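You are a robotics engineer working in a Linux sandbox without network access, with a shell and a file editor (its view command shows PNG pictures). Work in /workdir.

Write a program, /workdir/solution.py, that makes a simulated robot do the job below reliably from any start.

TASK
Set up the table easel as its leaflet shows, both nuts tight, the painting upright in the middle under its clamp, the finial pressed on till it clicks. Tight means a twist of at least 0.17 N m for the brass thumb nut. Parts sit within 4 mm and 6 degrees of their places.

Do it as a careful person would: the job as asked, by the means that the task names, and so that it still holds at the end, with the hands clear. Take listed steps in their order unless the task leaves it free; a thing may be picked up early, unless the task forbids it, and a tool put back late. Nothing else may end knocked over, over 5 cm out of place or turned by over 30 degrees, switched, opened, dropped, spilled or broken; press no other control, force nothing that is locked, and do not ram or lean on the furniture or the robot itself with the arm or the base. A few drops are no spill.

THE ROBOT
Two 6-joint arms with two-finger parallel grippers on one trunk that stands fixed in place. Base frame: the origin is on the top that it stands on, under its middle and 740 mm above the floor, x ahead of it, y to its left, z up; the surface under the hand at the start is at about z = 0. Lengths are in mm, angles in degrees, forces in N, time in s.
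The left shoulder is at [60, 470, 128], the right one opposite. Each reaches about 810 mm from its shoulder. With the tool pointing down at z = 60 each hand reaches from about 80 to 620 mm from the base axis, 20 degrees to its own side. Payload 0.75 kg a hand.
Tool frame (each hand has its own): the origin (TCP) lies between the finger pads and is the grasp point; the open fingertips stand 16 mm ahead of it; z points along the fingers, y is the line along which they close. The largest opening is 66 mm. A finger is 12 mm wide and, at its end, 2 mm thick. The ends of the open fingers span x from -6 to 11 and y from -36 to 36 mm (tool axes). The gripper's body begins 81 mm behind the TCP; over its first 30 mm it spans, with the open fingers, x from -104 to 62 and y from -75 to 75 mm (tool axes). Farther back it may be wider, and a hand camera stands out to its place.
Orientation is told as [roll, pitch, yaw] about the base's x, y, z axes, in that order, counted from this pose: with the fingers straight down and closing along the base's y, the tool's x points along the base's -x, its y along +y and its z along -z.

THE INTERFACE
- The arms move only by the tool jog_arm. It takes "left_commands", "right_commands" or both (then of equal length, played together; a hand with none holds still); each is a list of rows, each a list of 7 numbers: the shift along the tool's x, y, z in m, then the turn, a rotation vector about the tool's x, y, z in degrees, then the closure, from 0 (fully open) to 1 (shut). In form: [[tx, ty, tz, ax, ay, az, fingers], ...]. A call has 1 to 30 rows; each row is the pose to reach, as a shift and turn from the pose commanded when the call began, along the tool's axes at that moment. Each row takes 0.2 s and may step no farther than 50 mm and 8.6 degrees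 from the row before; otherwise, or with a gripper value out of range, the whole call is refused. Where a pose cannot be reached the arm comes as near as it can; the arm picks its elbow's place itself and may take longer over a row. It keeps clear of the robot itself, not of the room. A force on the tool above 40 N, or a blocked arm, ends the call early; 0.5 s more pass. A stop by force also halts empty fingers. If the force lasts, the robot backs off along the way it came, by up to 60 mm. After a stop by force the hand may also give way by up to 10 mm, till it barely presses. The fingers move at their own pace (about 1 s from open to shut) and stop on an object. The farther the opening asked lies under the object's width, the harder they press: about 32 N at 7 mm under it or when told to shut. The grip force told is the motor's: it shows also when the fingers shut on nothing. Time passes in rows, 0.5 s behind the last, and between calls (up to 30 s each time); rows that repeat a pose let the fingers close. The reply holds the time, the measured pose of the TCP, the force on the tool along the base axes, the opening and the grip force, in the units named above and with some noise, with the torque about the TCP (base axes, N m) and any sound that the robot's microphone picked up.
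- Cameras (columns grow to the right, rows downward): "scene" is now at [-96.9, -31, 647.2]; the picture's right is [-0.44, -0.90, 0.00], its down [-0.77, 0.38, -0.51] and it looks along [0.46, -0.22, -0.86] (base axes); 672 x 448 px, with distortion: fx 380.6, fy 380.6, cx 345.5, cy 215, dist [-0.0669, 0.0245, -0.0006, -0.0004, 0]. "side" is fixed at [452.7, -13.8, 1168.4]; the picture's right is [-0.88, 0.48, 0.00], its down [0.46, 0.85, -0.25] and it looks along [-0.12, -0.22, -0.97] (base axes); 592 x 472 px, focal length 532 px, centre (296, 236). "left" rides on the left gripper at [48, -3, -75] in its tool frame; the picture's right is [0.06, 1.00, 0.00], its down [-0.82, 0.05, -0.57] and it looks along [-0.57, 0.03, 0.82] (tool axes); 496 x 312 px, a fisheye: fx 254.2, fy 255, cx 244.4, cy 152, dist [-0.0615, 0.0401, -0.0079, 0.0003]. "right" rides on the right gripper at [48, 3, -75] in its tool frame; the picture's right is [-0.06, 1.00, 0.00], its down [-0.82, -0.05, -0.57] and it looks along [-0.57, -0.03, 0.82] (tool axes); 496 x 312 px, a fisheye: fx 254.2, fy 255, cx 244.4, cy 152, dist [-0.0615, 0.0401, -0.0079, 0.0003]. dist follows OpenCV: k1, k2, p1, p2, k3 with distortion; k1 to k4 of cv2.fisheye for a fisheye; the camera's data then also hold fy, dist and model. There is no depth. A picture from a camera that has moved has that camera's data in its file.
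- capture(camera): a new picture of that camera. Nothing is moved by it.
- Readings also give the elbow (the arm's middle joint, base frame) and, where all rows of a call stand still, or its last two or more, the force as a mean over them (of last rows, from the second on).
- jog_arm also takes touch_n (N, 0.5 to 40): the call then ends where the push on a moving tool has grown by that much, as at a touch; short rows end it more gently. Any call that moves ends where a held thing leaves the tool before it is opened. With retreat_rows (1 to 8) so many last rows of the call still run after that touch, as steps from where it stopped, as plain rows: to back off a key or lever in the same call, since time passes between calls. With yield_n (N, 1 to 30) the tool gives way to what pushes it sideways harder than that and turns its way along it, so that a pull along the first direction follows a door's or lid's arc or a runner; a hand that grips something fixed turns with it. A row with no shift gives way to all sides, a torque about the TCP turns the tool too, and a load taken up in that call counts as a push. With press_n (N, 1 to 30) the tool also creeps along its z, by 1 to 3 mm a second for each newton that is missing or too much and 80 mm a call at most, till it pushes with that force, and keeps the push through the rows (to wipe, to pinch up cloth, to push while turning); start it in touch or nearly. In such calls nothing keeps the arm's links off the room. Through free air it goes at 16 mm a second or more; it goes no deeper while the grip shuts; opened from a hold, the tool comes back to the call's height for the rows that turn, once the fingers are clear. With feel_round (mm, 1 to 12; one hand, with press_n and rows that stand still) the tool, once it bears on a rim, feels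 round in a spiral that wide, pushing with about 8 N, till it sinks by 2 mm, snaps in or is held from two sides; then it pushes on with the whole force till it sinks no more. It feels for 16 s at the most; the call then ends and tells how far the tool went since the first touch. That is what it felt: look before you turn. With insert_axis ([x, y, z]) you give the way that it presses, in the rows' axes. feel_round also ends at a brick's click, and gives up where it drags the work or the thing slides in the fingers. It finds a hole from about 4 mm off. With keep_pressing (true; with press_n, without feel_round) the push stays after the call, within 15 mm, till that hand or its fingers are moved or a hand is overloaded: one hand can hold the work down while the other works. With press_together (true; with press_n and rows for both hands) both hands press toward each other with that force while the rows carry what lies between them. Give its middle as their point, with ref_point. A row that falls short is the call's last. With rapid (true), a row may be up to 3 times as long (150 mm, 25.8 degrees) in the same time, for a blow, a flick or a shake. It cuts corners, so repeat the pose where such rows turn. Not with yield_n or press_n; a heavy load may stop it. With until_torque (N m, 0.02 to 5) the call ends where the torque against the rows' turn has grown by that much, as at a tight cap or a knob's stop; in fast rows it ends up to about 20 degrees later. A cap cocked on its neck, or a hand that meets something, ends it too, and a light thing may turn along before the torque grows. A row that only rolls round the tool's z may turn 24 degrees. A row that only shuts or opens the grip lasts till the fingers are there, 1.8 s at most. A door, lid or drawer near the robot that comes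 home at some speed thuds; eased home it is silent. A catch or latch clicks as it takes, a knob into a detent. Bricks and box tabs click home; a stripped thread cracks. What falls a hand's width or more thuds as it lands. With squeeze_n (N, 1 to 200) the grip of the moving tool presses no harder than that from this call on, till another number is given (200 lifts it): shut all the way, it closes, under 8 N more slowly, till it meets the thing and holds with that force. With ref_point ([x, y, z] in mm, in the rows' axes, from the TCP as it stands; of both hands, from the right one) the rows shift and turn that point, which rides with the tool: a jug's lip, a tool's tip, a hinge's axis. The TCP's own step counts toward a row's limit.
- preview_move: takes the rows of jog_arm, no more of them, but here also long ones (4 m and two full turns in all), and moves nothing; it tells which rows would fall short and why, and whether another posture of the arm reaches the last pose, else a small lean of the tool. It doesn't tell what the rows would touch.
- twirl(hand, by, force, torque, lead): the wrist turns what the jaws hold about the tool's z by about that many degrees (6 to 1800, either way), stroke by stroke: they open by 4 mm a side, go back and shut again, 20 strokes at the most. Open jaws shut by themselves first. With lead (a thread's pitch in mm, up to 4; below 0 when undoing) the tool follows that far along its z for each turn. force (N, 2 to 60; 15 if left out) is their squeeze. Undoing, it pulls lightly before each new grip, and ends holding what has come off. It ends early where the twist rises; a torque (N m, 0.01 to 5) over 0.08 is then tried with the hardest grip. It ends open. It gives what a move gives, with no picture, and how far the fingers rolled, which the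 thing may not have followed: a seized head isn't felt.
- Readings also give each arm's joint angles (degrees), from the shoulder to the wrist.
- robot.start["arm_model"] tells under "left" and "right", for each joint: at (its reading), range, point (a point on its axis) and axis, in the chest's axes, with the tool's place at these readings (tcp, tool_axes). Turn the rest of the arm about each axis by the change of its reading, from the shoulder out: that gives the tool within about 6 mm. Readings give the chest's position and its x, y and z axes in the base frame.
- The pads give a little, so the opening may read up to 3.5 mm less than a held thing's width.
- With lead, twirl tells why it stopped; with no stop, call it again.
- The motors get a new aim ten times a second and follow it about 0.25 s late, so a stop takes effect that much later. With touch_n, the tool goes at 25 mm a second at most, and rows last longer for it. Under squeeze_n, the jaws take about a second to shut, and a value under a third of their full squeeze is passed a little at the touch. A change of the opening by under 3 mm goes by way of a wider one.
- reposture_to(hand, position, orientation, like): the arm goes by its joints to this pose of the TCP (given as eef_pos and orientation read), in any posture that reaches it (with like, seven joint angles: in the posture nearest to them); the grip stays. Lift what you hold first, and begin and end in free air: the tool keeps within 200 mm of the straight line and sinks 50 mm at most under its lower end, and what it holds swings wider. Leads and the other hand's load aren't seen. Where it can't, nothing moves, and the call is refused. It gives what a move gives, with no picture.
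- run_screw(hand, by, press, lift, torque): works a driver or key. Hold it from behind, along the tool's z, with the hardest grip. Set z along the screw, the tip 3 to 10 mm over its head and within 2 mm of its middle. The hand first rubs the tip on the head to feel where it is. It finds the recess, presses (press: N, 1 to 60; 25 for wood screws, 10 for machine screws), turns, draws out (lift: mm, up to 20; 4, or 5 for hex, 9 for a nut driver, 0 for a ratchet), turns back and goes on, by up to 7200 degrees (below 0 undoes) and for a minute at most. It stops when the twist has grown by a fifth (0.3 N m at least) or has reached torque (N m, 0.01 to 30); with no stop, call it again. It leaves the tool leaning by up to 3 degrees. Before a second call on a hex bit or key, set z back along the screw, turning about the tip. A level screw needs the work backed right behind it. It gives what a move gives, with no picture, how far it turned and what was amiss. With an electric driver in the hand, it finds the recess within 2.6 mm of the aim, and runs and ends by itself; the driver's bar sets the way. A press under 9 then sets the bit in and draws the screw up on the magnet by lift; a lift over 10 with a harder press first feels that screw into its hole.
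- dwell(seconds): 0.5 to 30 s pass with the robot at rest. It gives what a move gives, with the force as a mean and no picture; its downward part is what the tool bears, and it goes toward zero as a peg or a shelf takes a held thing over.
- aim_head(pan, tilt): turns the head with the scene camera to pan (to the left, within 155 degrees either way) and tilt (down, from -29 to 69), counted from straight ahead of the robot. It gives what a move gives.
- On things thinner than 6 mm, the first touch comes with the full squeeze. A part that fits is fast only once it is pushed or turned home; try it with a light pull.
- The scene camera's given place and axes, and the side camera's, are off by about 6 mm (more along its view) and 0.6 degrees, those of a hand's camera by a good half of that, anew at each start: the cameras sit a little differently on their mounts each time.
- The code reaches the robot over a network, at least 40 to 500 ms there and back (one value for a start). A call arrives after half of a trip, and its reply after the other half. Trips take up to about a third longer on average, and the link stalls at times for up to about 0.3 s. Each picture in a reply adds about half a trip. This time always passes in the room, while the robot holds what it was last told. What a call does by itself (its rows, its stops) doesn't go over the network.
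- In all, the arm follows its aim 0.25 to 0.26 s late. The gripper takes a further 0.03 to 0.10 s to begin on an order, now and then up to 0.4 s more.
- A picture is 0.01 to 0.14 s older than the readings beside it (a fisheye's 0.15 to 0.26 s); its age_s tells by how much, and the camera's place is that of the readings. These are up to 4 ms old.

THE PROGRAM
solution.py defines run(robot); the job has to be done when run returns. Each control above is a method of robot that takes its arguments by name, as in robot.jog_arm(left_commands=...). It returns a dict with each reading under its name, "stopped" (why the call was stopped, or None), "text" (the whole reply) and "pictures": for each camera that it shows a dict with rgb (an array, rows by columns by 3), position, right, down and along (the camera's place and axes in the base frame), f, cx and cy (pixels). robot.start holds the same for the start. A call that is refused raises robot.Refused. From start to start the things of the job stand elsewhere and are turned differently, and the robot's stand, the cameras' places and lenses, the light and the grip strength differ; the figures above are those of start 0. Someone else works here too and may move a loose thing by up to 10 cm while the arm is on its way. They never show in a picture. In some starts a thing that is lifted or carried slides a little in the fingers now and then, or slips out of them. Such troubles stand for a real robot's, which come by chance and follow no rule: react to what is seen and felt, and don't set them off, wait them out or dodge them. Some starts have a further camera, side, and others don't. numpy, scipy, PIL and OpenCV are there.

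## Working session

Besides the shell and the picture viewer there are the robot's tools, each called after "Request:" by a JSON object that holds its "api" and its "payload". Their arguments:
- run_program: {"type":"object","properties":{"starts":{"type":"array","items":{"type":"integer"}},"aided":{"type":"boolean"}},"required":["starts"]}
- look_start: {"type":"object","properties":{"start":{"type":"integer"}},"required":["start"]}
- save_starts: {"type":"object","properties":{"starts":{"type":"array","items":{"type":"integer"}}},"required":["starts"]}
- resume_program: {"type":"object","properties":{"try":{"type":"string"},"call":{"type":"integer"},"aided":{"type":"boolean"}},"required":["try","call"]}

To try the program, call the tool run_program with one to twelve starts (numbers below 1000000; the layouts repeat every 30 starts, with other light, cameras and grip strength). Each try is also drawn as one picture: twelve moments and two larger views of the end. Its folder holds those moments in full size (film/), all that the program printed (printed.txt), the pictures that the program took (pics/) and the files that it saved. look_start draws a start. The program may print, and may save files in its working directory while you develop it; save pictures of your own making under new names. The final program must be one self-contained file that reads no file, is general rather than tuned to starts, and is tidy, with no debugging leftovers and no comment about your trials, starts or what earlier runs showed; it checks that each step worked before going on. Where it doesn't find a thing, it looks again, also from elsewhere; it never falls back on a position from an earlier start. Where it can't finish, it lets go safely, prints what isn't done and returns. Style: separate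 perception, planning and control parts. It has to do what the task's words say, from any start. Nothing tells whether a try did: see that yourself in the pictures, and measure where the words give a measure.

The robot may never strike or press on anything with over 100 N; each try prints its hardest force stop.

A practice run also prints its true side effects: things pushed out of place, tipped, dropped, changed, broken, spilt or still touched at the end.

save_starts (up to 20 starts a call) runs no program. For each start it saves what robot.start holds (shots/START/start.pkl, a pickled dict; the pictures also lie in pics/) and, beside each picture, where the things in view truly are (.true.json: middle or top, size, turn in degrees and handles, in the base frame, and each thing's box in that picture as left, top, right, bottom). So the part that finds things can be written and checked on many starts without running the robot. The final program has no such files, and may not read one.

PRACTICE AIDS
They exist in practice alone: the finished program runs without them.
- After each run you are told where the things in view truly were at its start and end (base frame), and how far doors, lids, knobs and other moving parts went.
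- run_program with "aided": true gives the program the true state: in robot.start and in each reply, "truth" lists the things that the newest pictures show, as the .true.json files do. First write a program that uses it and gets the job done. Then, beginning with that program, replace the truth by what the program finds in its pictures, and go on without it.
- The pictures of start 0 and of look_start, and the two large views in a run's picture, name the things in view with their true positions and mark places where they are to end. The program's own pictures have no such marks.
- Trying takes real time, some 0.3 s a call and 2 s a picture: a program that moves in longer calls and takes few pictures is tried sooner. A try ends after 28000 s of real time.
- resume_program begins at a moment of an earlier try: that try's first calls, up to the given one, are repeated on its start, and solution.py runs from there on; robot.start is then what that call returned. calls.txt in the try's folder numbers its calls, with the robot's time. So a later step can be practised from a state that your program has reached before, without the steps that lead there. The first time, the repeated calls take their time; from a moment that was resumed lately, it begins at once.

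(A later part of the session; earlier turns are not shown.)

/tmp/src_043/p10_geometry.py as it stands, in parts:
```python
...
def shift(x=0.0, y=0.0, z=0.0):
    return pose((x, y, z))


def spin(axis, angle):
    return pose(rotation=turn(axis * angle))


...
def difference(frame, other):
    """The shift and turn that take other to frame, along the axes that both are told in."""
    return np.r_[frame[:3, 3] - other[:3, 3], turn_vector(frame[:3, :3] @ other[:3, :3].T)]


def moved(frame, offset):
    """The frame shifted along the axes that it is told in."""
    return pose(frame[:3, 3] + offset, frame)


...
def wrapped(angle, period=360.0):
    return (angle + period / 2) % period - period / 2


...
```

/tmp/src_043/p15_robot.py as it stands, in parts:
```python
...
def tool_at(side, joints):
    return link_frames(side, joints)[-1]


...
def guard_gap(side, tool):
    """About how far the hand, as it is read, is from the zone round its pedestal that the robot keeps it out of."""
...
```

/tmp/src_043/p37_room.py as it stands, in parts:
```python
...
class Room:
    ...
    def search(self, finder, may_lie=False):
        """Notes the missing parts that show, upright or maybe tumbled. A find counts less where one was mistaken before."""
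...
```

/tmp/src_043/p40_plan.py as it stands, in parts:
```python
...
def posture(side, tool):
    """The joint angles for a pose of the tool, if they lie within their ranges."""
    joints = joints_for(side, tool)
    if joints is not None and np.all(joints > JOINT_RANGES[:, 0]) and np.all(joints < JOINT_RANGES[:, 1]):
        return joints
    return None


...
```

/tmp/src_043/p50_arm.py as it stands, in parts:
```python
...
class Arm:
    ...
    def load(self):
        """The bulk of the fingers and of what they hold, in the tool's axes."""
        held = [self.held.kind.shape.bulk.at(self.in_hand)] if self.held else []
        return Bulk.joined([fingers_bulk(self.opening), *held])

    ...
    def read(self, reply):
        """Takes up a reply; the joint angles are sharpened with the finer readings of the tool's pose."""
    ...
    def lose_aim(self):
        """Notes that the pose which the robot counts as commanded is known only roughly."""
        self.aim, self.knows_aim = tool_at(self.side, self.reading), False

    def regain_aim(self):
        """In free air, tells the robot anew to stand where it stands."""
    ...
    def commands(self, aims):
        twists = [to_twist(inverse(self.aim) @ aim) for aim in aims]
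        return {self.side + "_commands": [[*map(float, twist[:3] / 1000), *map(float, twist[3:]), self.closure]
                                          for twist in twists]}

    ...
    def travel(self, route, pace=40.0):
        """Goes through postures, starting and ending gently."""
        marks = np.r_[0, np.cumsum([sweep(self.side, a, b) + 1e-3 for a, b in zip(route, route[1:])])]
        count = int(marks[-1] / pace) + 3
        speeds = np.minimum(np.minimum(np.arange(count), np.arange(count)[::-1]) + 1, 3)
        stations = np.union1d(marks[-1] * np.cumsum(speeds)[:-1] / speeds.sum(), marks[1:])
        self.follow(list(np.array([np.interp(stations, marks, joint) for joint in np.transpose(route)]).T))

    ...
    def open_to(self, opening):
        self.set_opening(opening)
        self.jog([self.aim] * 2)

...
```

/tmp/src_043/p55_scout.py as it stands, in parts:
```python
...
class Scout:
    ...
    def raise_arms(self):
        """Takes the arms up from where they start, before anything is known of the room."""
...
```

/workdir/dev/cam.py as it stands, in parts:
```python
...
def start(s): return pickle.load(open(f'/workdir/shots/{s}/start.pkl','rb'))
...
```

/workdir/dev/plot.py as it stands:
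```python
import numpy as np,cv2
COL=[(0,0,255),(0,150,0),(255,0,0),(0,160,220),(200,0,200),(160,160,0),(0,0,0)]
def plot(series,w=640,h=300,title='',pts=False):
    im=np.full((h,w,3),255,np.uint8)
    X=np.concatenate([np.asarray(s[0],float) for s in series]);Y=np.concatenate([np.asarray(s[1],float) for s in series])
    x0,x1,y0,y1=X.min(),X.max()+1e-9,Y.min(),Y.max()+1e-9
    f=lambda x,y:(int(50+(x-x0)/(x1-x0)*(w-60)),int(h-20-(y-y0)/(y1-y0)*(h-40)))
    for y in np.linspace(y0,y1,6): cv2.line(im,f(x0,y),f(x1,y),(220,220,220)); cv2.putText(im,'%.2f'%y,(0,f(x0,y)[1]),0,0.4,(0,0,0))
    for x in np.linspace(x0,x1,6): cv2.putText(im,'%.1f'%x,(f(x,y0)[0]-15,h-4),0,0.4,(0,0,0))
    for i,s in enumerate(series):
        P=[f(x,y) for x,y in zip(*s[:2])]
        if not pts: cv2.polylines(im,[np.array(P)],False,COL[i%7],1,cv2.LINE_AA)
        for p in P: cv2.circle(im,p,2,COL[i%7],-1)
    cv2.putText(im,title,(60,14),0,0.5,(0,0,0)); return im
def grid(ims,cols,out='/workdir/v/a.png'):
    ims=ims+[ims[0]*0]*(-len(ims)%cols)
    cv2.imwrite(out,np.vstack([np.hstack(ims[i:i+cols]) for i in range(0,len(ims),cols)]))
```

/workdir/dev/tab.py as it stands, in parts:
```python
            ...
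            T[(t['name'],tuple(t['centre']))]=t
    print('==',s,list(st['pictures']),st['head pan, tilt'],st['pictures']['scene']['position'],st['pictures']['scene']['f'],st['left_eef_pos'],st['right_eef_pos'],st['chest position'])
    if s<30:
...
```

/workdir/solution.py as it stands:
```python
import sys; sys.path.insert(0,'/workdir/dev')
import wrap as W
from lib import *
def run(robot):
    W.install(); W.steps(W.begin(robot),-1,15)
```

```bash
cd /workdir && cat > dev/sm.py <<'EOF'
import sys,glob,re,itertools
for d in sorted(glob.glob(f'/workdir/runs/{sys.argv[1]}*')):
    try: L=open(d+'/log.txt').read().split('\n')
    except OSError: print(d,'no log'); continue
    ev=[]; work=''; step='prep'; pecks=0
    def close():
        if pecks>3: ev.append((f'{step}:pecks{pecks}',''))
    for l in L:
        m=re.match(r'\[(\d+) (\d+)s\] (.*)',l); n,t,x=m.groups() if m else ('','',l)
        if x.startswith('STEP'): close(); step=x.split()[1]; pecks=0
        elif 'push -4.0' in x: pecks+=1
        elif 'SLIPPED' in x: ev.append((f'{step}:slip',n))
        elif 'SEATED' in x and float(x.split()[-1])>2.3: ev.append((f'{step}:high{x.split()[-1]}',''))
        elif ' work' in x: work=x
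        elif ' picked' in x and ('relay' in work or 'left' in work): ev.append((f'{step}:'+'L'*('left' in work)+('R-'+work.split()[1])*('relay' in work),'')); work=''
        elif x.startswith('DONE'): ev.append((f'{x} {t}s',''))
        elif 'reply' in x:
            x=re.sub(r'stops so far[^/]*','',x)
            if re.search('stop|left the|short|thud|crack|out of reach',x) and 'twist' not in x and 'torque' not in x: ev.append((f'{step}:'+re.sub(r'\d+','#',x.split('reply')[1][8:50]),n))
        elif 'SETBACK' in x: ev.append((f'{step}:'+x[8:60].upper().replace('THE ',''),n))
        elif re.match(r'\w*(lib\.)?\w*(Setback|Error|Interrupted|Refused)',x): ev.append((f'{step}:END '+x[:80],''))
        elif x.startswith('missing') and not(x.startswith("missing [] rough []") and x.endswith(' 8.0')): ev.append((x.replace("'",'').replace('missing [] ','').replace('rough [] ',''),''))
    close()
    seen={}
    for k,n in ev: seen.setdefault(k,[]).append(n)
    print(d.split('start')[-1],'; '.join(k+('@'+v[0] if v[0] else '')+(f'x{len(v)}' if len(v)>1 else '') for k,v in seen.items()))
EOF
python3 dev/sm.py 043; cat dev/lg.sh; cat dev/dx.py | head -30
```

```text
121 wall -640.0 25.0; 7:R-red; 7:R-nut; 9:FINGERS DIDN'T GET DOWN TO PAINTING@474; 10:LR-clamp; 13:RED BRUSH ISN'T WHERE IT WAS SEEN@620x2; 13:NO GRASP WAS FOUND@657x6; DONE 13 1226s
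124 2:COLLAR ISN'T WHERE IT WAS SEEN@86; 4:pecks4; 5:slip@241; 5:pecks13; 7:high7.14; 9:FINGERS DIDN'T GET DOWN TO PAINTING@536; 10:FINGERS DIDN'T GET DOWN TO CLAMP@577; 10:LR-clamp; 14:BLUE BRUSH ISN'T WHERE IT WAS SEEN@720x2; 14:NO GRASP WAS FOUND@745x6; DONE 14 1376s
125 0:high2.32; 4:slip@161; 7: right hand out of reach, approached as fa@298x8; 7:FINGERS DIDN'T GET DOWN TO NUT@299x2; 7:ARM FELL SHORT@304x4; 7:R-red; 7:R-nut; 8:slip@469; 9:FINGERS DIDN'T GET DOWN TO PAINTING@503; 10:LR-clamp; 14:BLUE BRUSH ISN'T WHERE IT WAS SEEN@667x2; 14:NO GRASP WAS FOUND@675x6; DONE 14 1466s
129 5:slip@236; 5:pecks12; 6:high6.77; 7: right hand out of reach, approached as fa@388x6; 7:FINGERS DIDN'T GET DOWN TO NUT@392; 7:ARM FELL SHORT@397x2; 7:high7.07; 8:pecks13; 9:FINGERS DIDN'T GET DOWN TO PAINTING@628x2; 11:FINIAL ISN'T WHERE IT WAS SEEN@704; 11:slip@723; 11:FINIAL DOESN'T GO IN@854; 11:pecks28; 14:BLUE BRUSH ISN'T WHERE IT WAS SEEN@944x2; 14:NO GRASP WAS FOUND@952x6; DONE 14 1739s
130 rough [leaflet, ledge] wall -609.0 25.0; 0:pecks8; 5:slip@290; 5:pecks10; 6:high6.56; 7:high6.49; 9:L; 10:LR-clamp; 10:slip@633; 10:CLAMP CAN'T BE SEATED AS IT IS HELD@633x2; 12:DIPPER WASN'T SEEN IN FINGERS@722; 12:slip@725x2; 13:ROBOT KEEPS ITS HAND OFF RED BRUSH@744; 13: right hand out of reach, approached as fa@754x6; 14:slip@834; DONE 15 1467s; 14:pecks9
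133 rough [leaflet] wall -608.0 8.0; 3:COLLAR ISN'T WHERE IT WAS SEEN@125; 5:pecks4; 7:high7.02; 9:FINGERS DIDN'T GET DOWN TO PAINTING@472; 9:EASEL ISN'T WHERE IT WAS SEEN@487; 10:LR-clamp; DONE 15 1244s
138 rough [stand] wall -650.0 8.0; 0:slip@51; 1:slip@84; 4:pecks5; 5:slip@250; 5:pecks8; 6:high6.91; 7:NO FREE WAY WAS FOUND@392; 7:high7.97; 7:high2.41; 9:L; 10:LR-clamp; 11:slip@643; 11:high2.63; 13:RED BRUSH ISN'T WHERE IT WAS SEEN@685x2; 13:NO GRASP WAS FOUND@732x6; DONE 13 1431s
139 rough [leaflet] wall -653.0 8.0; 6:high6.37; 7:RED BRUSH ISN'T WHERE IT WAS SEEN@329x2; 7: right hand out of reach, approached as fa@340; 7:STOPPED IN ROW 10 (RIGHT HAND): FORCE ON TOO@340; 7:high7.07; 8:MAST ISN'T WHERE IT WAS SEEN@446x2; 8:NO GRASP WAS FOUND@458x6; DONE 8 917s
146 rough [leaflet, head rail] wall -655.0 8.0; 6:high6.5; 7:R-red; 7: right hand out of reach, approached as fa@353x8; 7:ARM FELL SHORT@353x8; DONE 7 867s
147 7:high5.53; 9:L; 10:LR-clamp; 11:slip@532; 13:RED BRUSH ISN'T WHERE IT WAS SEEN@565x2; 13:NO GRASP WAS FOUND@600x6; DONE 13 1054s
#!/bin/bash
# lg.sh RUN [grep pattern]
cat /workdir/runs/$1*/log.txt | sed 's/  */ /g; s/\[ /[/g; s/ \]/]/g; s/-0\. /0 /g; s/\. / /g' | grep -v "^ File" | grep -E "${2:-.}" | cut -c1-${3:-150}
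import pickle,cv2,sys,glob,numpy as np
# dx.py cols scale RUN:n[:x,y,w,h] ...   (pN = plain picture)
cols=int(sys.argv[1]); k=float(sys.argv[2]); ims=[]
for a in sys.argv[3:]:
    r,n,*c=a.split(':'); run=glob.glob(f'/workdir/runs/{r}*')[0]
    if n[0]=='p':
        pic=next(f['pic'] for f in pickle.load(open(run+'/fits.pkl','rb'))+pickle.load(open(run+'/looks.pkl','rb')) if f['n']==int(n[1:])); im=np.asarray(pic['rgb'])[:,:,::-1]
        im=cv2.resize(im[::-1,::-1] if pic.get('model')=='fisheye' else im,None,fx=2,fy=2,interpolation=cv2.INTER_CUBIC)
    elif n[0]=='f': im=cv2.imread(f'{run}/film.png') if n=='f' else cv2.imread(sorted(glob.glob(f'{run}/film/*'))[int(n[1:])])
    else: im=cv2.imread(f'{run}/dbg_{int(n):03d}.jpg')
    if c: x,y,w,h=map(int,c[0].split(',')); im=im[y:y+h,x:x+w]
    im=cv2.resize(im,None,fx=k,fy=k,interpolation=cv2.INTER_CUBIC if k>1 else cv2.INTER_AREA) if not ims else cv2.resize(im,ims[0].shape[1::-1],interpolation=cv2.INTER_CUBIC if im.shape[0]<ims[0].shape[0] else cv2.INTER_AREA)
    cv2.putText(im,r[-3:]+':'+n,(5,18),0,0.6,(0,0,255),2); ims.append(im)
ims+=[ims[0]*0]*(-len(ims)%cols)
cv2.imwrite('/workdir/v/a.png',np.vstack([np.hstack(ims[i:i+cols]) for i in range(0,len(ims),cols)]))
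```

```bash
cd /workdir && for r in 124 125 129 138 147; do echo == $r; grep -n -A12 "STEP 1[34]" runs/043_start$r/log.txt | grep -E "STEP|work|fit (red|blue)|confirm (red|blue)|SETB" | cut -c1-170 | head -14; done
```

```text
== 124
574:[693 1156s] STEP 13 red brush
575-[693 1156s]  work red brush [ 233. -415.    6.] right cost 3.02 tilt 0 w 7.6 open 25.6 
576-[695 1162s]    fit red brush 0.89/62 [ 1.1 -2.5 -0.   0.   0.  -0. ]
577-[695 1162s]   confirm red brush True colour 0.16 [ 230. -416.] -93
578-[695 1162s]  work red brush [ 230. -416.    6.] right cost 2.73 tilt 0 w 7.6 open 25.6 
579-[697 1164s]    fit red brush 0.90/89 [-0.4  0.2 -0.   0.   0.  -0. ]
580-[697 1164s]   confirm red brush True colour 0.23 [ 231. -415.] -93
582-[706 1178s]    fit red brush 0.84/105 [-0.1  0.4 -0.1  0.1  0.1  0. ]
583-[706 1178s]    fit red brush 0.88/107 [-0.2  0.2 -0.9  0.5 -0.2  0. ]
598:[718 1197s] STEP 14 blue brush
599-[718 1197s]  work blue brush [ 278. -417.    6.] right cost 2.95 tilt 14 w 7.6 open 25.6 
600-[720 1202s]    fit red brush 0.81/26 [ 0.7 -2.2  0.   0.  -0.   0. ]
601-[720 1202s]   confirm blue brush False colour 0.16 [ 278. -417.] -93
602-[720 1202s] SETBACK the blue brush isn't where it was seen
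== 125
551:[641 1360s] STEP 13 red brush
552-[641 1360s]  work red brush [ 378. -410.    8.] right cost 2.12 tilt 0 w 7.6 open 25.6 
553-[643 1368s]    fit red brush 0.88/59 [-1.3 -0.3 -0.   0.   0.   0. ]
554-[643 1368s]   confirm red brush True colour 0.16 [ 377. -411.] 50
555-[643 1368s]  work red brush [ 377. -411.    8.] right cost 1.63 tilt 0 w 7.6 open 25.6 
556-[645 1370s]    fit red brush 0.89/91 [ 0.   0.2 -0.   0.   0.   0. ]
557-[645 1370s]   confirm red brush True colour 0.22 [ 377. -411.] 50
559-[653 1386s]    fit red brush 0.76/97 [-0.   0.1 -0.4  0.5 -0.2  0. ]
560-[653 1386s]    fit red brush 0.83/101 [ 0.   0.2 -1.4 -0.5  0.3  0. ]
575:[665 1406s] STEP 14 blue brush
576-[665 1406s]  work blue brush [ 275. -405.    7.] right cost 3.26 tilt 14 w 7.6 open 25.6 
577-[667 1412s]    fit red brush 0.83/30 [-0.2  0.1  0.   0.  -0.1 -0.1]
578-[667 1412s]   confirm blue brush False colour 0.05 [ 275. -405.] -92
579-[667 1412s] SETBACK the blue brush isn't where it was seen
== 129
803:[912 1605s] STEP 13 red brush
804-[912 1605s]  work red brush [ 179. -389.    7.] right cost 4.95 tilt 40 w 7.6 open 25.6 
805-[915 1618s]    fit red brush 0.92/68 [ 2.  -0.5 -0.  -0.   0.  -0. ]
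806-[915 1618s]   confirm red brush True colour 0.18 [ 178. -391.] -94
807-[915 1618s]  work red brush [ 178. -391.    7.] right cost 3.29 tilt 40 w 7.6 open 25.6 
808-[917 1621s]    fit red brush 0.79/46 [-0.2  0.5 -0.  -0.   0.  -0. ]
809-[917 1621s]   confirm red brush True colour 0.00 [ 178. -391.] -94
811-[925 1640s]    fit red brush 0.79/75 [ 0.4 -0.5 -0.1 -0.5 -0.2 -0. ]
812-[925 1640s]    fit red brush 0.83/81 [ 0.4 -0.6 -1.1 -0.3 -0.2 -0. ]
827:[942 1666s] STEP 14 blue brush
828-[942 1666s]  work blue brush [ 224. -393.    7.] right cost 3.12 tilt 14 w 7.6 open 25.6 
829-[944 1673s]    fit red brush 0.79/26 [ 0.8  0.4  0.  -0.  -0.   0. ]
830-[944 1673s]   confirm blue brush False colour 0.01 [ 224. -393.] -94
831-[944 1673s] SETBACK the blue brush isn't where it was seen
== 138
539:[683 1264s] STEP 13 red brush
540-[683 1264s]  work red brush [ 207. -407.    6.] right cost 3.56 tilt 14 w 7.6 open 25.6 
541-[685 1272s]    fit red brush 0.76/25 [ 0.6  1.8  0.  -0.   0.   0. ]
542-[685 1272s]   confirm red brush False colour 0.09 [ 207. -407.] -89
543-[685 1272s] SETBACK the red brush isn't where it was seen
546-[687 1274s]    fit red brush 0.87/52 [ 0.1  1.  -0.  -0.  -0.  -0.1]
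547-[687 1274s]   confirm red brush True colour 0.00 [ 209. -408.] -89
548-[687 1274s]  work red brush [ 209. -408.    7.] right cost 2.01 tilt 14 w 7.6 open 25.6 
549-[689 1278s]    fit red brush 0.73/22 [-0.1  0.3  0.  -0.   0.   0. ]
550-[689 1278s]   confirm red brush False colour 0.04 [ 209. -408.] -89
551-[689 1278s] SETBACK the red brush isn't where it was seen
== 147
460:[562 952s] STEP 13 red brush
461-[562 952s]  work red brush [ 214. -421.    7.] right cost 4.18 tilt 14 w 7.6 open 25.6 
462-[565 962s]    fit red brush 0.94/34 [-0.1  1.   0.  -0.  -0.   0. ]
463-[565 962s]   confirm red brush False colour 0.00 [ 214. -421.] -87
464-[565 962s] SETBACK the red brush isn't where it was seen
467-[567 965s]    fit red brush 0.83/45 [ 0.2  0.8 -0.  -0.   0.  -0. ]
468-[567 965s]   confirm red brush True colour 0.00 [ 216. -420.] -87
469-[567 965s]  work red brush [ 216. -420.    7.] right cost 2.32 tilt 14 w 7.6 open 25.6 
470-[569 968s]    fit red brush 0.87/33 [ 0.1 -0.   0.  -0.  -0.  -0. ]
471-[569 968s]   confirm red brush False colour 0.00 [ 216. -420.] -87
472-[569 968s] SETBACK the red brush isn't where it was seen
```

```bash
cd /workdir && python3 dev/dx.py 3 0.55 043_start124:720 043_start125:667 043_start138:685 043_start147:570 043_start124:697 043_start129:917
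```

```text
[ WARN:0@0.059] global loadsave.cpp:275 findDecoder imread_('/workdir/runs/043_start147/dbg_570.jpg'): can't open/read file: check file path/integrity
Traceback (most recent call last):
  File "/workdir/dev/dx.py", line 12, in <module>
    im=cv2.resize(im,None,fx=k,fy=k,interpolation=cv2.INTER_CUBIC if k>1 else cv2.INTER_AREA) if not ims else cv2.resize(im,ims[0].shape[1::-1],interpolation=cv2.INTER_CUBIC if im.shape[0]<ims[0].shape[0] else cv2.INTER_AREA)
                                                                                                                                                                                 ^^^^^^^^
AttributeError: 'NoneType' object has no attribute 'shape'
```

View /workdir/v/a.png

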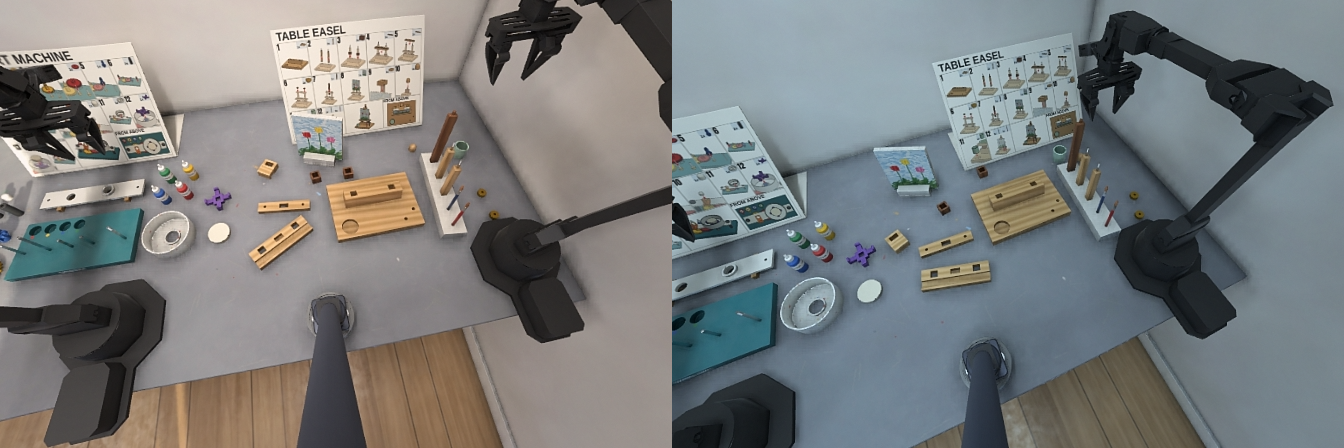

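```bash
cd /workdir && python3 dev/dx.py 3 0.55 043_start124:720 043_start125:667 043_start138:685 043_start147:565 043_start124:697 043_start129:917
```

```text
(no output)
```

View /workdir/v/a.png

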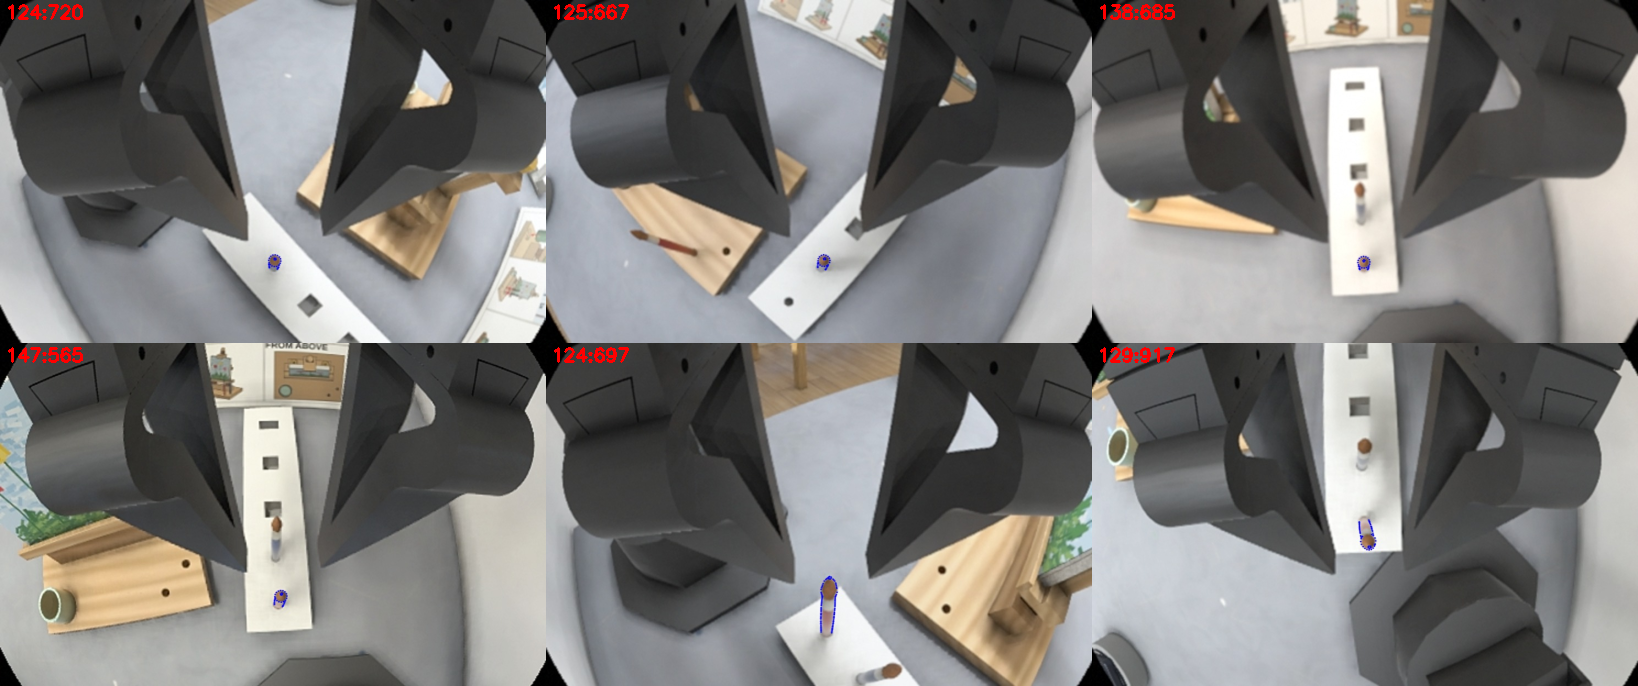

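```bash
cd /workdir && cat dev/t_guard.py | head -70; ls runs/041_start1 runs/040_start1; ls runs/041_start1/*.py 2>/dev/null
```

```text
import sys; sys.path.insert(0,'/workdir/dev')
from lib import *
d=[r for r in pickle.load(open('runs/041_start1/guard.pkl','rb')) if 'joint 6' not in r[6] and r[4]<185.9]
T=np.array([r[5] for r in d])
def gap(p,n,T,mode):
    balls=np.array([(x,s*y,z,r) for s in (1,-1) for x,y,z,r in p[:4*n].reshape(n,4)])
    c=np.einsum('tij,bj->tbi',T[:,:3,:3],balls[:,:3])+T[:,None,:3,3]-[60,-470,0]
    z=p[4*n:]
    if mode=='cyl': side=np.linalg.norm(c[...,:2]-[z[2],0],axis=2)-z[0]
    elif mode=='box': side=np.linalg.norm(np.maximum(np.abs(c[...,:2]-[z[2],0])-z[3:5],0),axis=2)-z[0]
    elif mode=='oct':
        a=np.radians(np.arange(8)*45+z[3]); side=(c[...,:2]@np.array([np.cos(a),np.sin(a)])).max(axis=2)-z[0]
    up=c[...,2]-z[1]
    return (np.hypot(np.maximum(side,0),np.maximum(up,0))+np.minimum(np.maximum(side,up),0)-balls[:,3]).min(axis=1)
rng=np.random.default_rng(0)
for mode,z0 in (('cyl',[99,79,0]),('box',[60,79,0,35,35]),('oct',[95,79,0,0]),('oct',[95,79,0,22])):
  for n,b0 in ((2,[-25,48,-135,40,-6,37,-51,32]),(3,[-25,48,-135,40,-6,37,-51,32,2,38,4,14]),(4,[-25,48,-135,40,-6,37,-51,32,2,38,4,14,-70,10,-115,30])):
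    best=None
    for k in range(8):
        p0=np.array(b0+z0,float); s=p0+rng.normal(size=len(p0))*6*(k>0)
        r=least_squares(lambda p:np.r_[gap(p,n,T,mode),(p-p0)/40],s,loss='soft_l1',f_scale=2,max_nfev=80)
        if best is None or r.cost<best.cost: best=r
    g=gap(best.x,n,T,mode); print(mode,n,'rms %.1f min %.1f max %.1f'%(g.std(),g.min(),g.max()),best.x.round())
runs/040_start1:
calls.txt
film
film.png
hand.pkl
pics
printed.txt
solution.py

runs/041_start1:
calls.txt
film
film.png
guard.pkl
pics
printed.txt
solution.py
runs/041_start1/solution.py
```

```bash
cd /workdir && for r in 125 129 146 130 139; do echo == $r; grep -B1 -A1 -E "out of reach" runs/043_start$r/log.txt | sed 's/  */ /g; s/stops so far[^/]*//' | cut -c1-330 | head -7; done
```

```text
== 125
[296 555s] confirm nut True colour 1.00 [ 185. -475.] 0
[298 557s] reply jog_arm right hand out of reach, approached as far as the arm can: row 2 (row 2: the arm would meet the robot's body; short by 12.0 mm and 1.0 degrees)
[299 558s] reply jog_arm right hand out of reach, approached as far as the arm can: row 1 (row 1: the arm would meet the robot's body; short by 15.0 mm and 0.0 degrees)
[299 558s] SETBACK the fingers didn't get down to the nut
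--
[303 577s] work nut [ 184. -475. -1.] right cost 7.65 tilt 40 w 23.5 open 32.5 
[304 593s] reply jog_arm right hand out of reach, approached as far as the arm can: row 4 (row 4: the arm would meet the robot's body; short by 8.0 mm and 2.0 degrees)
== 129
[387 718s] work nut [ 180. -503. -0.] right cost 3.9 tilt 40 w 23.5 open 41.5 
[388 721s] reply jog_arm right hand out of reach, approached as far as the arm can: row 4 (row 4: the arm would meet the robot's body; short by 4.0 mm and 0.0 degrees)
[389 721s] fit nut 0.86/66 [ 0.1 0.2 -0.2 0. 0. -0. ]
[389 721s] confirm nut True colour 1.00 [ 180. -503.] 0
[391 723s] reply jog_arm right hand out of reach, approached as far as the arm can: row 1 (row 1: the arm would meet the robot's body; short by 5.0 mm and 1.0 degrees)
[392 724s] reply jog_arm right hand out of reach, approached as far as the arm can: row 1 (row 1: the arm would meet the robot's body; short by 14.0 mm and 1.0 degrees)
[392 724s] SETBACK the fingers didn't get down to the nut
== 146
[352 635s] work nut [ 175. -423. -0.] right cost 5.04 tilt 28 w 23.5 open 41.5 
[353 638s] reply jog_arm right hand out of reach, approached as far as the arm can: row 3 (row 3: the arm would meet the robot's body; short by 12.0 mm and 0.0 degrees)
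[353 638s] SETBACK the arm fell short
--
[358 656s] work nut [ 175. -423. -1.] right cost 8.28 tilt 15 w 23.5 open 41.5 
[359 668s] reply jog_arm right hand out of reach, approached as far as the arm can: row 4 (row 4: the arm would meet the robot's body; short by 9.0 mm and 1.0 degrees)
[359 668s] SETBACK the arm fell short
== 130
[751 1311s] confirm red brush True colour 0.35 [ 143. -369.] -84
[754 1316s] reply jog_arm right hand out of reach, approached as far as the arm can: row 2 (row 2: the arm would meet the robot's body; short by 5.0 mm and 0.0 degrees)
[755 1317s] reply jog_arm right hand out of reach, approached as far as the arm can: row 1 (row 1: the arm would meet the robot's body; short by 4.0 mm and 1.0 degrees)
[756 1318s] reply jog_arm right hand out of reach, approached as far as the arm can: row 1 (row 1: the arm would meet the robot's body; short by 4.0 mm and 1.0 degrees)
[757 1318s] reply jog_arm right hand out of reach, approached as far as the arm can: row 1 (row 1: the arm would meet the robot's body; short by 4.0 mm and 1.0 degrees)
[758 1319s] reply jog_arm right hand out of reach, approached as far as the arm can: row 1 (row 1: the arm would meet the robot's body; short by 4.0 mm and 0.0 degrees)
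[759 1320s] reply jog_arm right hand out of reach, approached as far as the arm can: row 1 (row 1: the arm would meet the robot's body; short by 4.0 mm and 0.0 degrees)
== 139
[339 635s] work nut [ 176. -445. -1.] right cost 5.89 tilt 28 w 23.5 open 41.5 
[340 640s] reply jog_arm right hand out of reach, approached as far as the arm can: row 9 (row 9: the arm would meet the robot's body; short by 6.0 mm and 1.0 degrees) / / stopped in row 10 (right hand): the force on the tool passed its limit at 52 N (the readings are from after the stop); the commanded pose is now the measured 
[340 640s] SETBACK stopped in row 10 (right hand): the force on the tool passed its limit at 52 N (the readings are from after the stop); the commanded pose is now the measured one
```

```bash
cd /workdir && cat runs/041_start1/solution.py; cat > /tmp/q.py <<'EOF'
import sys; sys.path.insert(0,'/workdir/dev')
from lib import *
for r,ns in ((125,(297,298,299,304)),(129,(388,391,392,397)),(146,(353,359)),(130,(753,754,755,759))):
    J=pickle.load(open(f'/workdir/runs/043_start{r}/jogs.pkl','rb'))
    for j in J:
        if j['n'] in ns:
            t=tool_at('right',j['reading']); a=j['aim']
            e=Rotation.from_matrix(a[:3,:3]@POINTING_DOWN[:3,:3].T).as_euler('ZYX',degrees=True)
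            print(r,j['n'],'aim',a[:3,3].round(),e.round(),'gap aim %.1f read %.1f'%(guard_gap('right',a),guard_gap('right',t)),'miss',difference(t,a)[:3].round(),'q',j['reading'].round())
EOF
python3 /tmp/q.py
```

```text
import sys,pickle; sys.path.insert(0,'/workdir/dev')
from lib import *
def run(robot):
    job=Job(robot); arm=job.arms['right']; out=[]
    for a in job.arms.values():
        a.regain_aim(); a.travel([a.joints,PARKED])
    def tool(R,b,z,yaw,tilt): return shift(60,-470)@spin(Z,b)@shift(R,0,z)@spin(Z,yaw)@POINTING_DOWN@spin(Y,tilt)
    arm.travel([arm.joints,posture('right',tool(240,0,280,0,0))])
    for b in (-15,10,30,55):
        for yaw,tilt,z in [(y,t,15) for y in (-30,-12,0,12,30) for t in (0,15,28,40)]+[(y,t,15) for y in (-60,-90,90,140,-155) for t in (0,-28)]+[(0,0,60),(0,20,60),(0,0,100),(90,0,60)]:
            lo,hi,why=90,186,''
            for _ in range(6):
                R=(lo+hi)/2; t=tool(R,b,z,yaw,tilt)
                r=robot.preview_move(**arm.commands([tool(230,b,z+100,yaw,tilt),t]))['text']
                if 'fall short' in r: lo=R; why=r
                else: hi=R
            out.append((b,yaw,tilt,z,hi,tool(hi,b,z,yaw,tilt),why))
    pickle.dump(out,open('guard.pkl','wb'))
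125 298 aim [ 192. -483.   24.] [-23.  25.  -1.] gap aim 3.6 read 3.6 miss [-0. -0. 17.] q [-11. -10. 145.   4.  70.  10.]
125 299 aim [ 192. -483.   40.] [-23.  25.  -2.] gap aim 3.2 read 3.4 miss [0. 0. 0.] q [-11. -10. 145.   4.  70.  10.]
125 304 aim [ 187. -480.   38.] [-8. 40. -2.] gap aim 12.1 read 16.2 miss [ 6. -2. 10.] q [ -6.  -1. 139.   1.  80.   4.]
129 388 aim [ 189. -500.   37.] [-8. 39.  1.] gap aim 18.9 read 19.0 miss [0. 1. 2.] q [-11.   2. 139.  -1.  79.  -2.]
129 391 aim [ 188. -500.   20.] [-8. 39.  1.] gap aim 17.8 read 18.4 miss [ 0. -0. 19.] q [-11.   2. 139.  -1.  79.  -2.]
129 392 aim [ 187. -499.   35.] [-8. 39.  1.] gap aim 16.8 read 18.1 miss [ 1. -1.  4.] q [-11.   2. 139.  -1.  79.  -2.]
129 397 aim [ 184. -499.   37.] [-8. 14.  1.] gap aim 6.7 read 9.1 miss [ 2. -0. 15.] q [-13. -21. 149.  -0.  67.  -4.]
146 353 aim [ 175. -416.   43.] [30. 28.  2.] gap aim 5.1 read 12.9 miss [ 7.  4. 15.] q [ 26. -10. 142.  -0.  77.  -4.]
146 359 aim [ 177. -416.   43.] [29. 15.  2.] gap aim 3.0 read 5.5 miss [1. 2. 6.] q [ 25. -19. 148.   0.  68.  -4.]
130 753 aim [ 135. -357.   87.] [90. 57.  5.] gap aim 16.7 read 16.8 miss [ 0.  0. -0.] q [ 72.   7. 131. -11.  98. -12.]
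130 754 aim [ 136. -357.   82.] [90. 57.  4.] gap aim 16.3 read 16.6 miss [-0.  0.  3.] q [ 72.   7. 131. -11.  98. -12.]
130 755 aim [ 136. -357.   81.] [90. 57.  4.] gap aim 16.2 read 16.1 miss [-0. -0.  2.] q [ 72.   8. 132. -11.  98. -11.]
130 759 aim [ 136. -356.   77.] [90. 57.  4.] gap aim 17.7 read 15.7 miss [-0. -2.  6.] q [ 72.   8. 132. -11.  98. -11.]
```

```bash
cd /workdir && sed -n '296,301p' runs/043_start125/calls.txt | cut -c1-700; grep -n -E "^\[29[3-9] " runs/043_start125/log.txt | cut -c1-200; python3 - <<'EOF'
import pickle
d=pickle.load(open('/workdir/runs/041_start1/guard.pkl','rb'))
for b in (-15,10,30,55): print(b,[(r[2],round(r[4])) for r in d if r[0]==b and r[1]==0 and r[3]==15])
print([r[6] for r in d if r[0]==-15 and r[1]==0 and r[3]==15][2][:600])
EOF
```

```text
296 555.3 s capture
297 555.9 s preview_move
298 556.9 s jog_arm
299 557.8 s jog_arm
300 560.3 s jog_arm
301 560.4 s capture
262:[294 542s]    fit nut 0.76/56 [ 0.4 -0.3 -0.2 -0.  -0.   0. ]
263:[294 542s]   confirm nut True colour 0.99 [ 184. -474.] 0
264:[294 542s]  work nut [ 184. -474.   -0.] right cost 13.84 tilt 25 w 23.5 open 41.5 relay [ 420. -300.    0.]
265:[296 555s]    fit nut 0.86/56 [ 0.3 -0.5 -0.1 -0.  -0.   0. ]
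266:[296 555s]   confirm nut True colour 1.00 [ 185. -475.] 0
267:[298 557s]    reply jog_arm right hand out of reach, approached as far as the arm can: row 2 (row 2: the arm would meet the robot's body; short by 12.0 mm and 1.0 degrees)
268:[299 558s]    reply jog_arm right hand out of reach, approached as far as the arm can: row 1 (row 1: the arm would meet the robot's body; short by 15.0 mm and 0.0 degrees)
269:[299 558s] SETBACK the fingers didn't get down to the nut
-15 [(0, 140), (15, 126), (28, 120), (40, 116)]
10 [(0, 138), (15, 124), (28, 117), (40, 112)]
30 [(0, 134), (15, 122), (28, 116), (40, 112)]
55 [(0, 140), (15, 124), (28, 118), (40, 116)]
right hand would fall short: row 2 (row 2: the arm would meet the robot's body; short by 5.0 mm and 0.0 degrees; no clear posture reaches the last pose from here; it does with the tool turned by [-13.0, 3.0, 7.0] degrees about the base axes)
```

```bash
cd /workdir && cat > /tmp/q.py <<'EOF'
import sys; sys.path.insert(0,'/workdir/dev')
from lib import *
import glob
for d in sorted(glob.glob('/workdir/runs/04[23]_*')):
    try: J=pickle.load(open(d+'/jogs.pkl','rb'))
    except: continue
    last=None
    for j in J:
        if j['side']!='right': continue
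        a=j['aim']; t=tool_at('right',j['reading']); v=t[:2,3]-[60,-470]; R=np.hypot(*v)
        if R<150 and t[2,3]<34 and (last is None or j['n']-last>5):
            last=j['n']; b=np.degrees(np.arctan2(v[1],v[0]))
            e=Rotation.from_matrix(a[:3,:3]@POINTING_DOWN[:3,:3].T).as_euler('ZYX',degrees=True)
            print(d[-12:],j['n'],'R %.0f b %.0f z %.0f'%(R,b,t[2,3]),'yaw %.0f tilt %.0f'%(wrapped(e[0]-b),e[1]),'gap %.1f'%guard_gap('right',t),'q',j['reading'].round())
EOF
python3 /tmp/q.py
```

```text
043_start121 343 R 126 b -3 z 19 yaw 3 tilt 22 gap 7.1 q [  1. -10. 150.  -3.  62.   1.]
043_start125 325 R 130 b -5 z 31 yaw -11 tilt 20 gap 3.9 q [ -7. -12. 149.   2.  65.   8.]
043_start125 367 R 133 b -4 z 20 yaw 3 tilt 14 gap 11.1 q [ -1. -15. 152.  -2.  57.  -0.]
043_start125 373 R 133 b -4 z 25 yaw 4 tilt 14 gap 11.2 q [ -2. -16. 152.  -2.  59.  -0.]
043_start129 406 R 131 b -12 z 23 yaw 19 tilt 39 gap 10.8 q [ -4.   5. 140.  -6.  75.  -7.]
043_start129 412 R 130 b -12 z 15 yaw 19 tilt 37 gap 10.3 q [ -4.   6. 141.  -6.  72.  -7.]
043_start133 334 R 127 b 4 z 20 yaw -7 tilt 38 gap 11.4 q [  0.   4. 141.   3.  73.   2.]
043_start138 385 R 137 b -11 z 24 yaw -3 tilt 28 gap 16.7 q [-11.  -3. 144.  -0.  68.   3.]
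043_start138 391 R 138 b -10 z 27 yaw -4 tilt 27 gap 17.5 q [-10.  -4. 144.  -0.  68.   3.]
043_start139 231 R 139 b 56 z 25 yaw 6 tilt 27 gap 22.4 q [ 58.  -4. 144.  -1.  67.  -3.]
043_start139 351 R 126 b 11 z 23 yaw -9 tilt 21 gap 6.6 q [  8. -11. 150.   3.  63.   4.]
```

```bash
cd /workdir && cat > solution.py <<'EOF'
import sys,pickle,re; sys.path.insert(0,'/workdir/dev')
from lib import *
def run(robot):
    J=pickle.load(open('/workdir/runs/043_start125/jogs.pkl','rb'))
    job=Job(robot); arm=job.arms['right']
    j=[j for j in J if j['n']<=296 and j['side']=='right'][-1]
    arm.aim,arm.knows_aim,arm.closure=j['aim'],True,1-41.5/66
    print('at',arm.aim[:3,3].round(),arm.opening)
    def short(r): return re.sub(r'the arm would meet the robot.s body|; no clear.*|degrees','',r.replace('\n',' '))[:260]
    a=arm.aim
    for c in (0,0.37,0.8):
        arm.closure=c
        for dz in (4,9,20):
            zs=np.arange(dz,41,dz)
            print(c,dz,short(robot.preview_move(**arm.commands([moved(a,-z*Z) for z in zs]))['text']))
    arm.closure=1-41.5/66
    for z in (5,10,15,20,25):
        r=robot.jog_arm(**arm.commands([moved(a,-z*Z)])); 
        print(z,r['right_eef_pos'],[short(l) for l in r['text'].split('\n') if 'short' in l]); 
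        if 'short' in r['text']: break
        arm.aim=moved(a,-z*Z)
EOF
```

```text
(no output)
```

Request:
{"api": "resume_program", "payload": {"try": "043_start125", "call": 296}}

```text
start 125: the program ran to its end; ended at 558 s after 14 calls; force stops 0; side effects: none; picture: runs/044_start125/film.png
truly, at the start (base frame, mm): easel base middle [249.0, -228.0, 28.0], turned -84.0 degrees; easel post middle [321.0, -411.0, 84.0], turned -93.0 degrees; square collar middle [355.0, -51.0, 11.0], turned -87.0 degrees; easel post middle [376.0, -414.0, 84.0], turned -93.0 degrees; square collar middle [371.0, 11.0, 11.0], turned -80.0 degrees; canvas ledge middle [164.0, 32.0, 8.0], turned -100.0 degrees; head rail middle [277.0, 11.0, 7.0], turned -105.0 degrees; easel mast middle [431.0, -416.0, 106.0], turned -93.0 degrees; tulip painting middle [455.0, -15.0, 83.0], turned -102.0 degrees; canvas clamp middle [379.0, 107.0, 10.0], turned -99.0 degrees; water dipper middle [319.0, -545.0, 19.0], turned -116.0 degrees; short round brush middle [227.0, -407.0, 70.0], turned -93.0 degrees; short round brush middle [272.0, -409.0, 70.0], turned -93.0 degrees; brass thumb nut middle [181.0, -477.0, 7.0], turned 7.0 degrees; brass thumb nut middle [232.0, -492.0, 7.0], turned -14.0 degrees; wooden finial middle [275.0, -489.0, 11.0], turned -3.0 degrees
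truly, at the end (base frame, mm): easel base middle [249.0, -228.0, 28.0], turned -84.0 degrees; easel post middle [276.0, -174.0, 105.0], turned 6.0 degrees; square collar middle [268.0, -175.0, 63.0], turned -85.0 degrees; easel post middle [286.0, -274.0, 105.0], turned -84.0 degrees; square collar middle [279.0, -275.0, 63.0], turned 6.0 degrees; canvas ledge middle [266.0, -226.0, 83.0], turned -84.0 degrees; head rail middle [293.0, -223.0, 162.0], turned -84.0 degrees; easel mast middle [432.0, -416.0, 106.0], turned -93.0 degrees; tulip painting middle [455.0, -15.0, 83.0], turned -102.0 degrees; canvas clamp middle [379.0, 107.0, 10.0], turned -99.0 degrees; water dipper middle [319.0, -545.0, 19.0], turned -116.0 degrees; short round brush middle [227.0, -406.0, 70.0], turned -93.0 degrees; short round brush middle [272.0, -408.0, 70.0], turned -93.0 degrees; brass thumb nut middle [181.0, -477.0, 7.0], turned 7.0 degrees; brass thumb nut middle [290.0, -173.0, 176.0], turned -38.0 degrees; wooden finial middle [275.0, -489.0, 11.0], turned -3.0 degrees
at [ 194. -483.   42.] 41.8
0 4 every row is in reach
0 9 every row is in reach
0 20 every row is in reach
0.37 4 every row is in reach
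0.37 9 every row is in reach
0.37 20 every row is in reach
0.8 4 every row is in reach
0.8 9 every row is in reach
0.8 20 every row is in reach
5 [194.4, -483.0, 38.5] []
10 [194.3, -483.2, 33.3] []
15 [194.5, -483.4, 28.8] []
20 [194.3, -483.5, 22.9] []
25 [194.3, -483.7, 18.5] []
```

```bash
cd /workdir && cat > solution.py <<'EOF'
import sys,pickle,re; sys.path.insert(0,'/workdir/dev')
from lib import *
def run(robot):
    J=pickle.load(open('/workdir/runs/043_start125/jogs.pkl','rb'))
    job=Job(robot); arm=job.arms['right']
    j=[j for j in J if j['n']<=296 and j['side']=='right'][-1]
    b=[j for j in J if j['n']==298][0]['aim']
    arm.aim,arm.knows_aim,arm.closure=j['aim'],True,1-41.5/66
    def short(r): return re.sub(r'the arm would meet the robot.s body|; no clear.*|degrees|right hand would fall short|out of reach, approached as far as the arm can','',r.replace('\n',' '))[:200]
    a=arm.aim; print(difference(b,a).round(1))
    for dx in (2,1,0,-1,-2,-3,-5,-8,-12):
        print(dx,'two rows:',short(robot.preview_move(**arm.commands([moved(b,(dx,0,z)) for z in (18,0)]))['text']),'| fine:',short(robot.preview_move(**arm.commands([moved(b,(dx,0,z)) for z in np.arange(18,-7,-3)]))['text']))
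    for dx in (1,0,-1,-2,-4):
      for zs in ((18,),(12,6,0),(18,)):
        aims=[moved(b,(dx,0,z)) for z in zs]
        r=robot.jog_arm(**arm.commands(aims)); 
        print(dx,zs,r['right_eef_pos'],[short(l) for l in r['text'].split('\n') if 'short' in l]); 
        arm.read(r); arm.aim=aims[-1]
        if 'short' in r['text']:
            print([l for l in r['text'].split('\n') if 'command' in l]); arm.lose_aim(); arm.regain_aim()
EOF
```

```text
(no output)
```

Request:
{"api": "resume_program", "payload": {"try": "043_start125", "call": 296}}

```text
start 125: the program ran to its end; ended at 571 s after 34 calls; force stops 0; side effects: none; picture: runs/045_start125/film.png
truly, at the start (base frame, mm): easel base middle [249.0, -228.0, 28.0], turned -84.0 degrees; easel post middle [321.0, -411.0, 84.0], turned -93.0 degrees; square collar middle [355.0, -51.0, 11.0], turned -87.0 degrees; easel post middle [376.0, -414.0, 84.0], turned -93.0 degrees; square collar middle [371.0, 11.0, 11.0], turned -80.0 degrees; canvas ledge middle [164.0, 32.0, 8.0], turned -100.0 degrees; head rail middle [277.0, 11.0, 7.0], turned -105.0 degrees; easel mast middle [431.0, -416.0, 106.0], turned -93.0 degrees; tulip painting middle [455.0, -15.0, 83.0], turned -102.0 degrees; canvas clamp middle [379.0, 107.0, 10.0], turned -99.0 degrees; water dipper middle [319.0, -545.0, 19.0], turned -116.0 degrees; short round brush middle [227.0, -407.0, 70.0], turned -93.0 degrees; short round brush middle [272.0, -409.0, 70.0], turned -93.0 degrees; brass thumb nut middle [181.0, -477.0, 7.0], turned 7.0 degrees; brass thumb nut middle [232.0, -492.0, 7.0], turned -14.0 degrees; wooden finial middle [275.0, -489.0, 11.0], turned -3.0 degrees
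truly, at the end (base frame, mm): easel base middle [249.0, -228.0, 28.0], turned -84.0 degrees; easel post middle [276.0, -174.0, 105.0], turned 6.0 degrees; easel post middle [286.0, -274.0, 105.0], turned -84.0 degrees; canvas ledge middle [266.0, -226.0, 83.0], turned -84.0 degrees; head rail middle [293.0, -223.0, 162.0], turned -84.0 degrees; easel mast middle [432.0, -416.0, 106.0], turned -93.0 degrees; tulip painting middle [455.0, -15.0, 83.0], turned -102.0 degrees; canvas clamp middle [379.0, 107.0, 10.0], turned -99.0 degrees; water dipper middle [319.0, -545.0, 19.0], turned -116.0 degrees; short round brush middle [227.0, -406.0, 70.0], turned -93.0 degrees; short round brush middle [272.0, -408.0, 70.0], turned -93.0 degrees; brass thumb nut middle [181.0, -477.0, 7.0], turned 7.0 degrees; brass thumb nut middle [290.0, -173.0, 176.0], turned -38.0 degrees; wooden finial middle [275.0, -489.0, 11.0], turned -3.0 degrees; peg block middle [332.0, -411.0, 14.0], turned -93.0 degrees; blue dropper bottle middle [383.0, 350.0, 36.0], turned -90.0 degrees
[ -1.2  -0.1 -18.2   0.2   0.6   0.1]
2 two rows: every row is in reach | fine: every row is in reach
1 two rows: every row is in reach | fine: every row is in reach
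0 two rows: every row is in reach | fine: every row is in reach
-1 two rows: every row is in reach | fine: : row 2, 3, 4, 5, 6 (row 2: ; short by 4.0 mm and 0.0 ; another posture of the arm reaches the last pose)
-2 two rows: : row 2 (row 2: ; short by 10.0 mm and 0.0 ; another posture of the arm reaches the last pose) | fine: : row 2, 3, 4, 5, 6, 7, 8 (row 2: ; short by 4.0 mm and 0.0 ; another posture of the arm reaches the last pose)
-3 two rows: : row 1, 2 (row 1: ; short by 4.0 mm and 1.0  | fine: : row 1, 2, 3, 4, 5, 6, 7, 8, 9 (row 1: ; short by 4.0 mm and 1.0 
-5 two rows: : row 1, 2 (row 1: ; short by 6.0 mm and 1.0  | fine: : row 1, 2, 3, 4, 5, 6, 7, 8, 9 (row 1: ; short by 6.0 mm and 1.0 
-8 two rows: : row 1, 2 (row 1: ; short by 9.0 mm and 1.0  | fine: : row 1, 2, 3, 4, 5, 6, 7, 8, 9 (row 1: ; short by 9.0 mm and 1.0 
-12 two rows: : row 1, 2 (row 1: ; short by 13.0 mm and 1.0  | fine: : row 1, 2, 3, 4, 5, 6, 7, 8, 9 (row 1: ; short by 13.0 mm and 1.0 
1 (18,) [191.8, -482.5, 40.6] []
1 (12, 6, 0) [194.4, -483.4, 25.8] []
1 (18,) [188.2, -481.9, 35.4] []
0 (18,) [188.6, -481.9, 35.9] []
0 (12, 6, 0) [193.8, -483.4, 24.5] []
0 (18,) [188.0, -481.7, 33.5] []
-1 (18,) [188.1, -481.7, 34.0] []
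-1 (12, 6, 0) [193.6, -483.3, 22.3] []
-1 (18,) [187.1, -481.8, 28.4] ['right hand : row 1 (row 1: ; short by 6.0 mm and 0.0 )']
[]
-2 (18,) [190.8, -482.2, 41.0] []
-2 (12, 6, 0) [197.1, -484.0, 29.7] []
-2 (18,) [191.2, -483.0, 41.5] []
-4 (18,) [191.4, -482.7, 42.6] []
-4 (12, 6, 0) [196.2, -484.5, 30.2] []
-4 (18,) [189.8, -482.7, 40.0] []
```

```bash
cd /workdir && cat > solution.py <<'EOF'
import sys,pickle,re; sys.path.insert(0,'/workdir/dev')
from lib import *
def run(robot):
    job=Job(robot); arm=job.arms['right']; out=[]
    rng=np.random.default_rng(int(abs(robot.start['right_eef_pos'][0])*10))
    job.raise_arms()
    def tool(R,b,z,yaw,tilt,roll): return shift(60,-470)@spin(Z,b)@shift(R,0,z)@spin(Z,yaw)@POINTING_DOWN@spin(Y,tilt)@spin(X,roll)
    arm.travel([arm.joints,posture('right',tool(260,10,280,0,0,0))])
    for op in (66,41.5,25,8):
        arm.open_to(opening=op); arm.jog([arm.aim]*3); n=0
        while n<(330 if op!=41.5 else 500):
            b=rng.uniform(-30,80); z=rng.choice([rng.uniform(14,50),rng.uniform(50,140)],p=[.6,.4]); roll=0
            if rng.uniform()<.6: yaw=rng.normal()*25; tilt=rng.uniform(0,45 if z<50 else 60)
            else: yaw=rng.uniform(-160,160); tilt=rng.uniform(-30,45)
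            Rs=np.arange(210,97,-4.0); ts=[tool(R,b,z,yaw,tilt,roll) for R in Rs]
            k=len(list(itertools.takewhile(lambda t:posture('right',t) is not None,ts)))
            if k<12: continue
            n+=1
            r=robot.preview_move(**arm.commands([tool(250,b,z+100,yaw,tilt,roll)]+ts[:k]))['text']
            m=re.search(r'\(row (\d+): ([^;]*); short by ([\d.]+) mm and ([\d.]+)',r)
            if m: row=int(m[1])-2; R=Rs[max(row,0)]+float(m[3]); why=m[2]
            else: row=99; R=Rs[k-1]; why='ok'
            out.append(dict(b=b,z=z,yaw=yaw,tilt=tilt,op=op,R=R,row=row,why=why,short=m and float(m[3]),T=tool(R,b,z,yaw,tilt,roll)))
    pickle.dump(out,open('guard.pkl','wb'))
EOF
```

```text
(no output)
```

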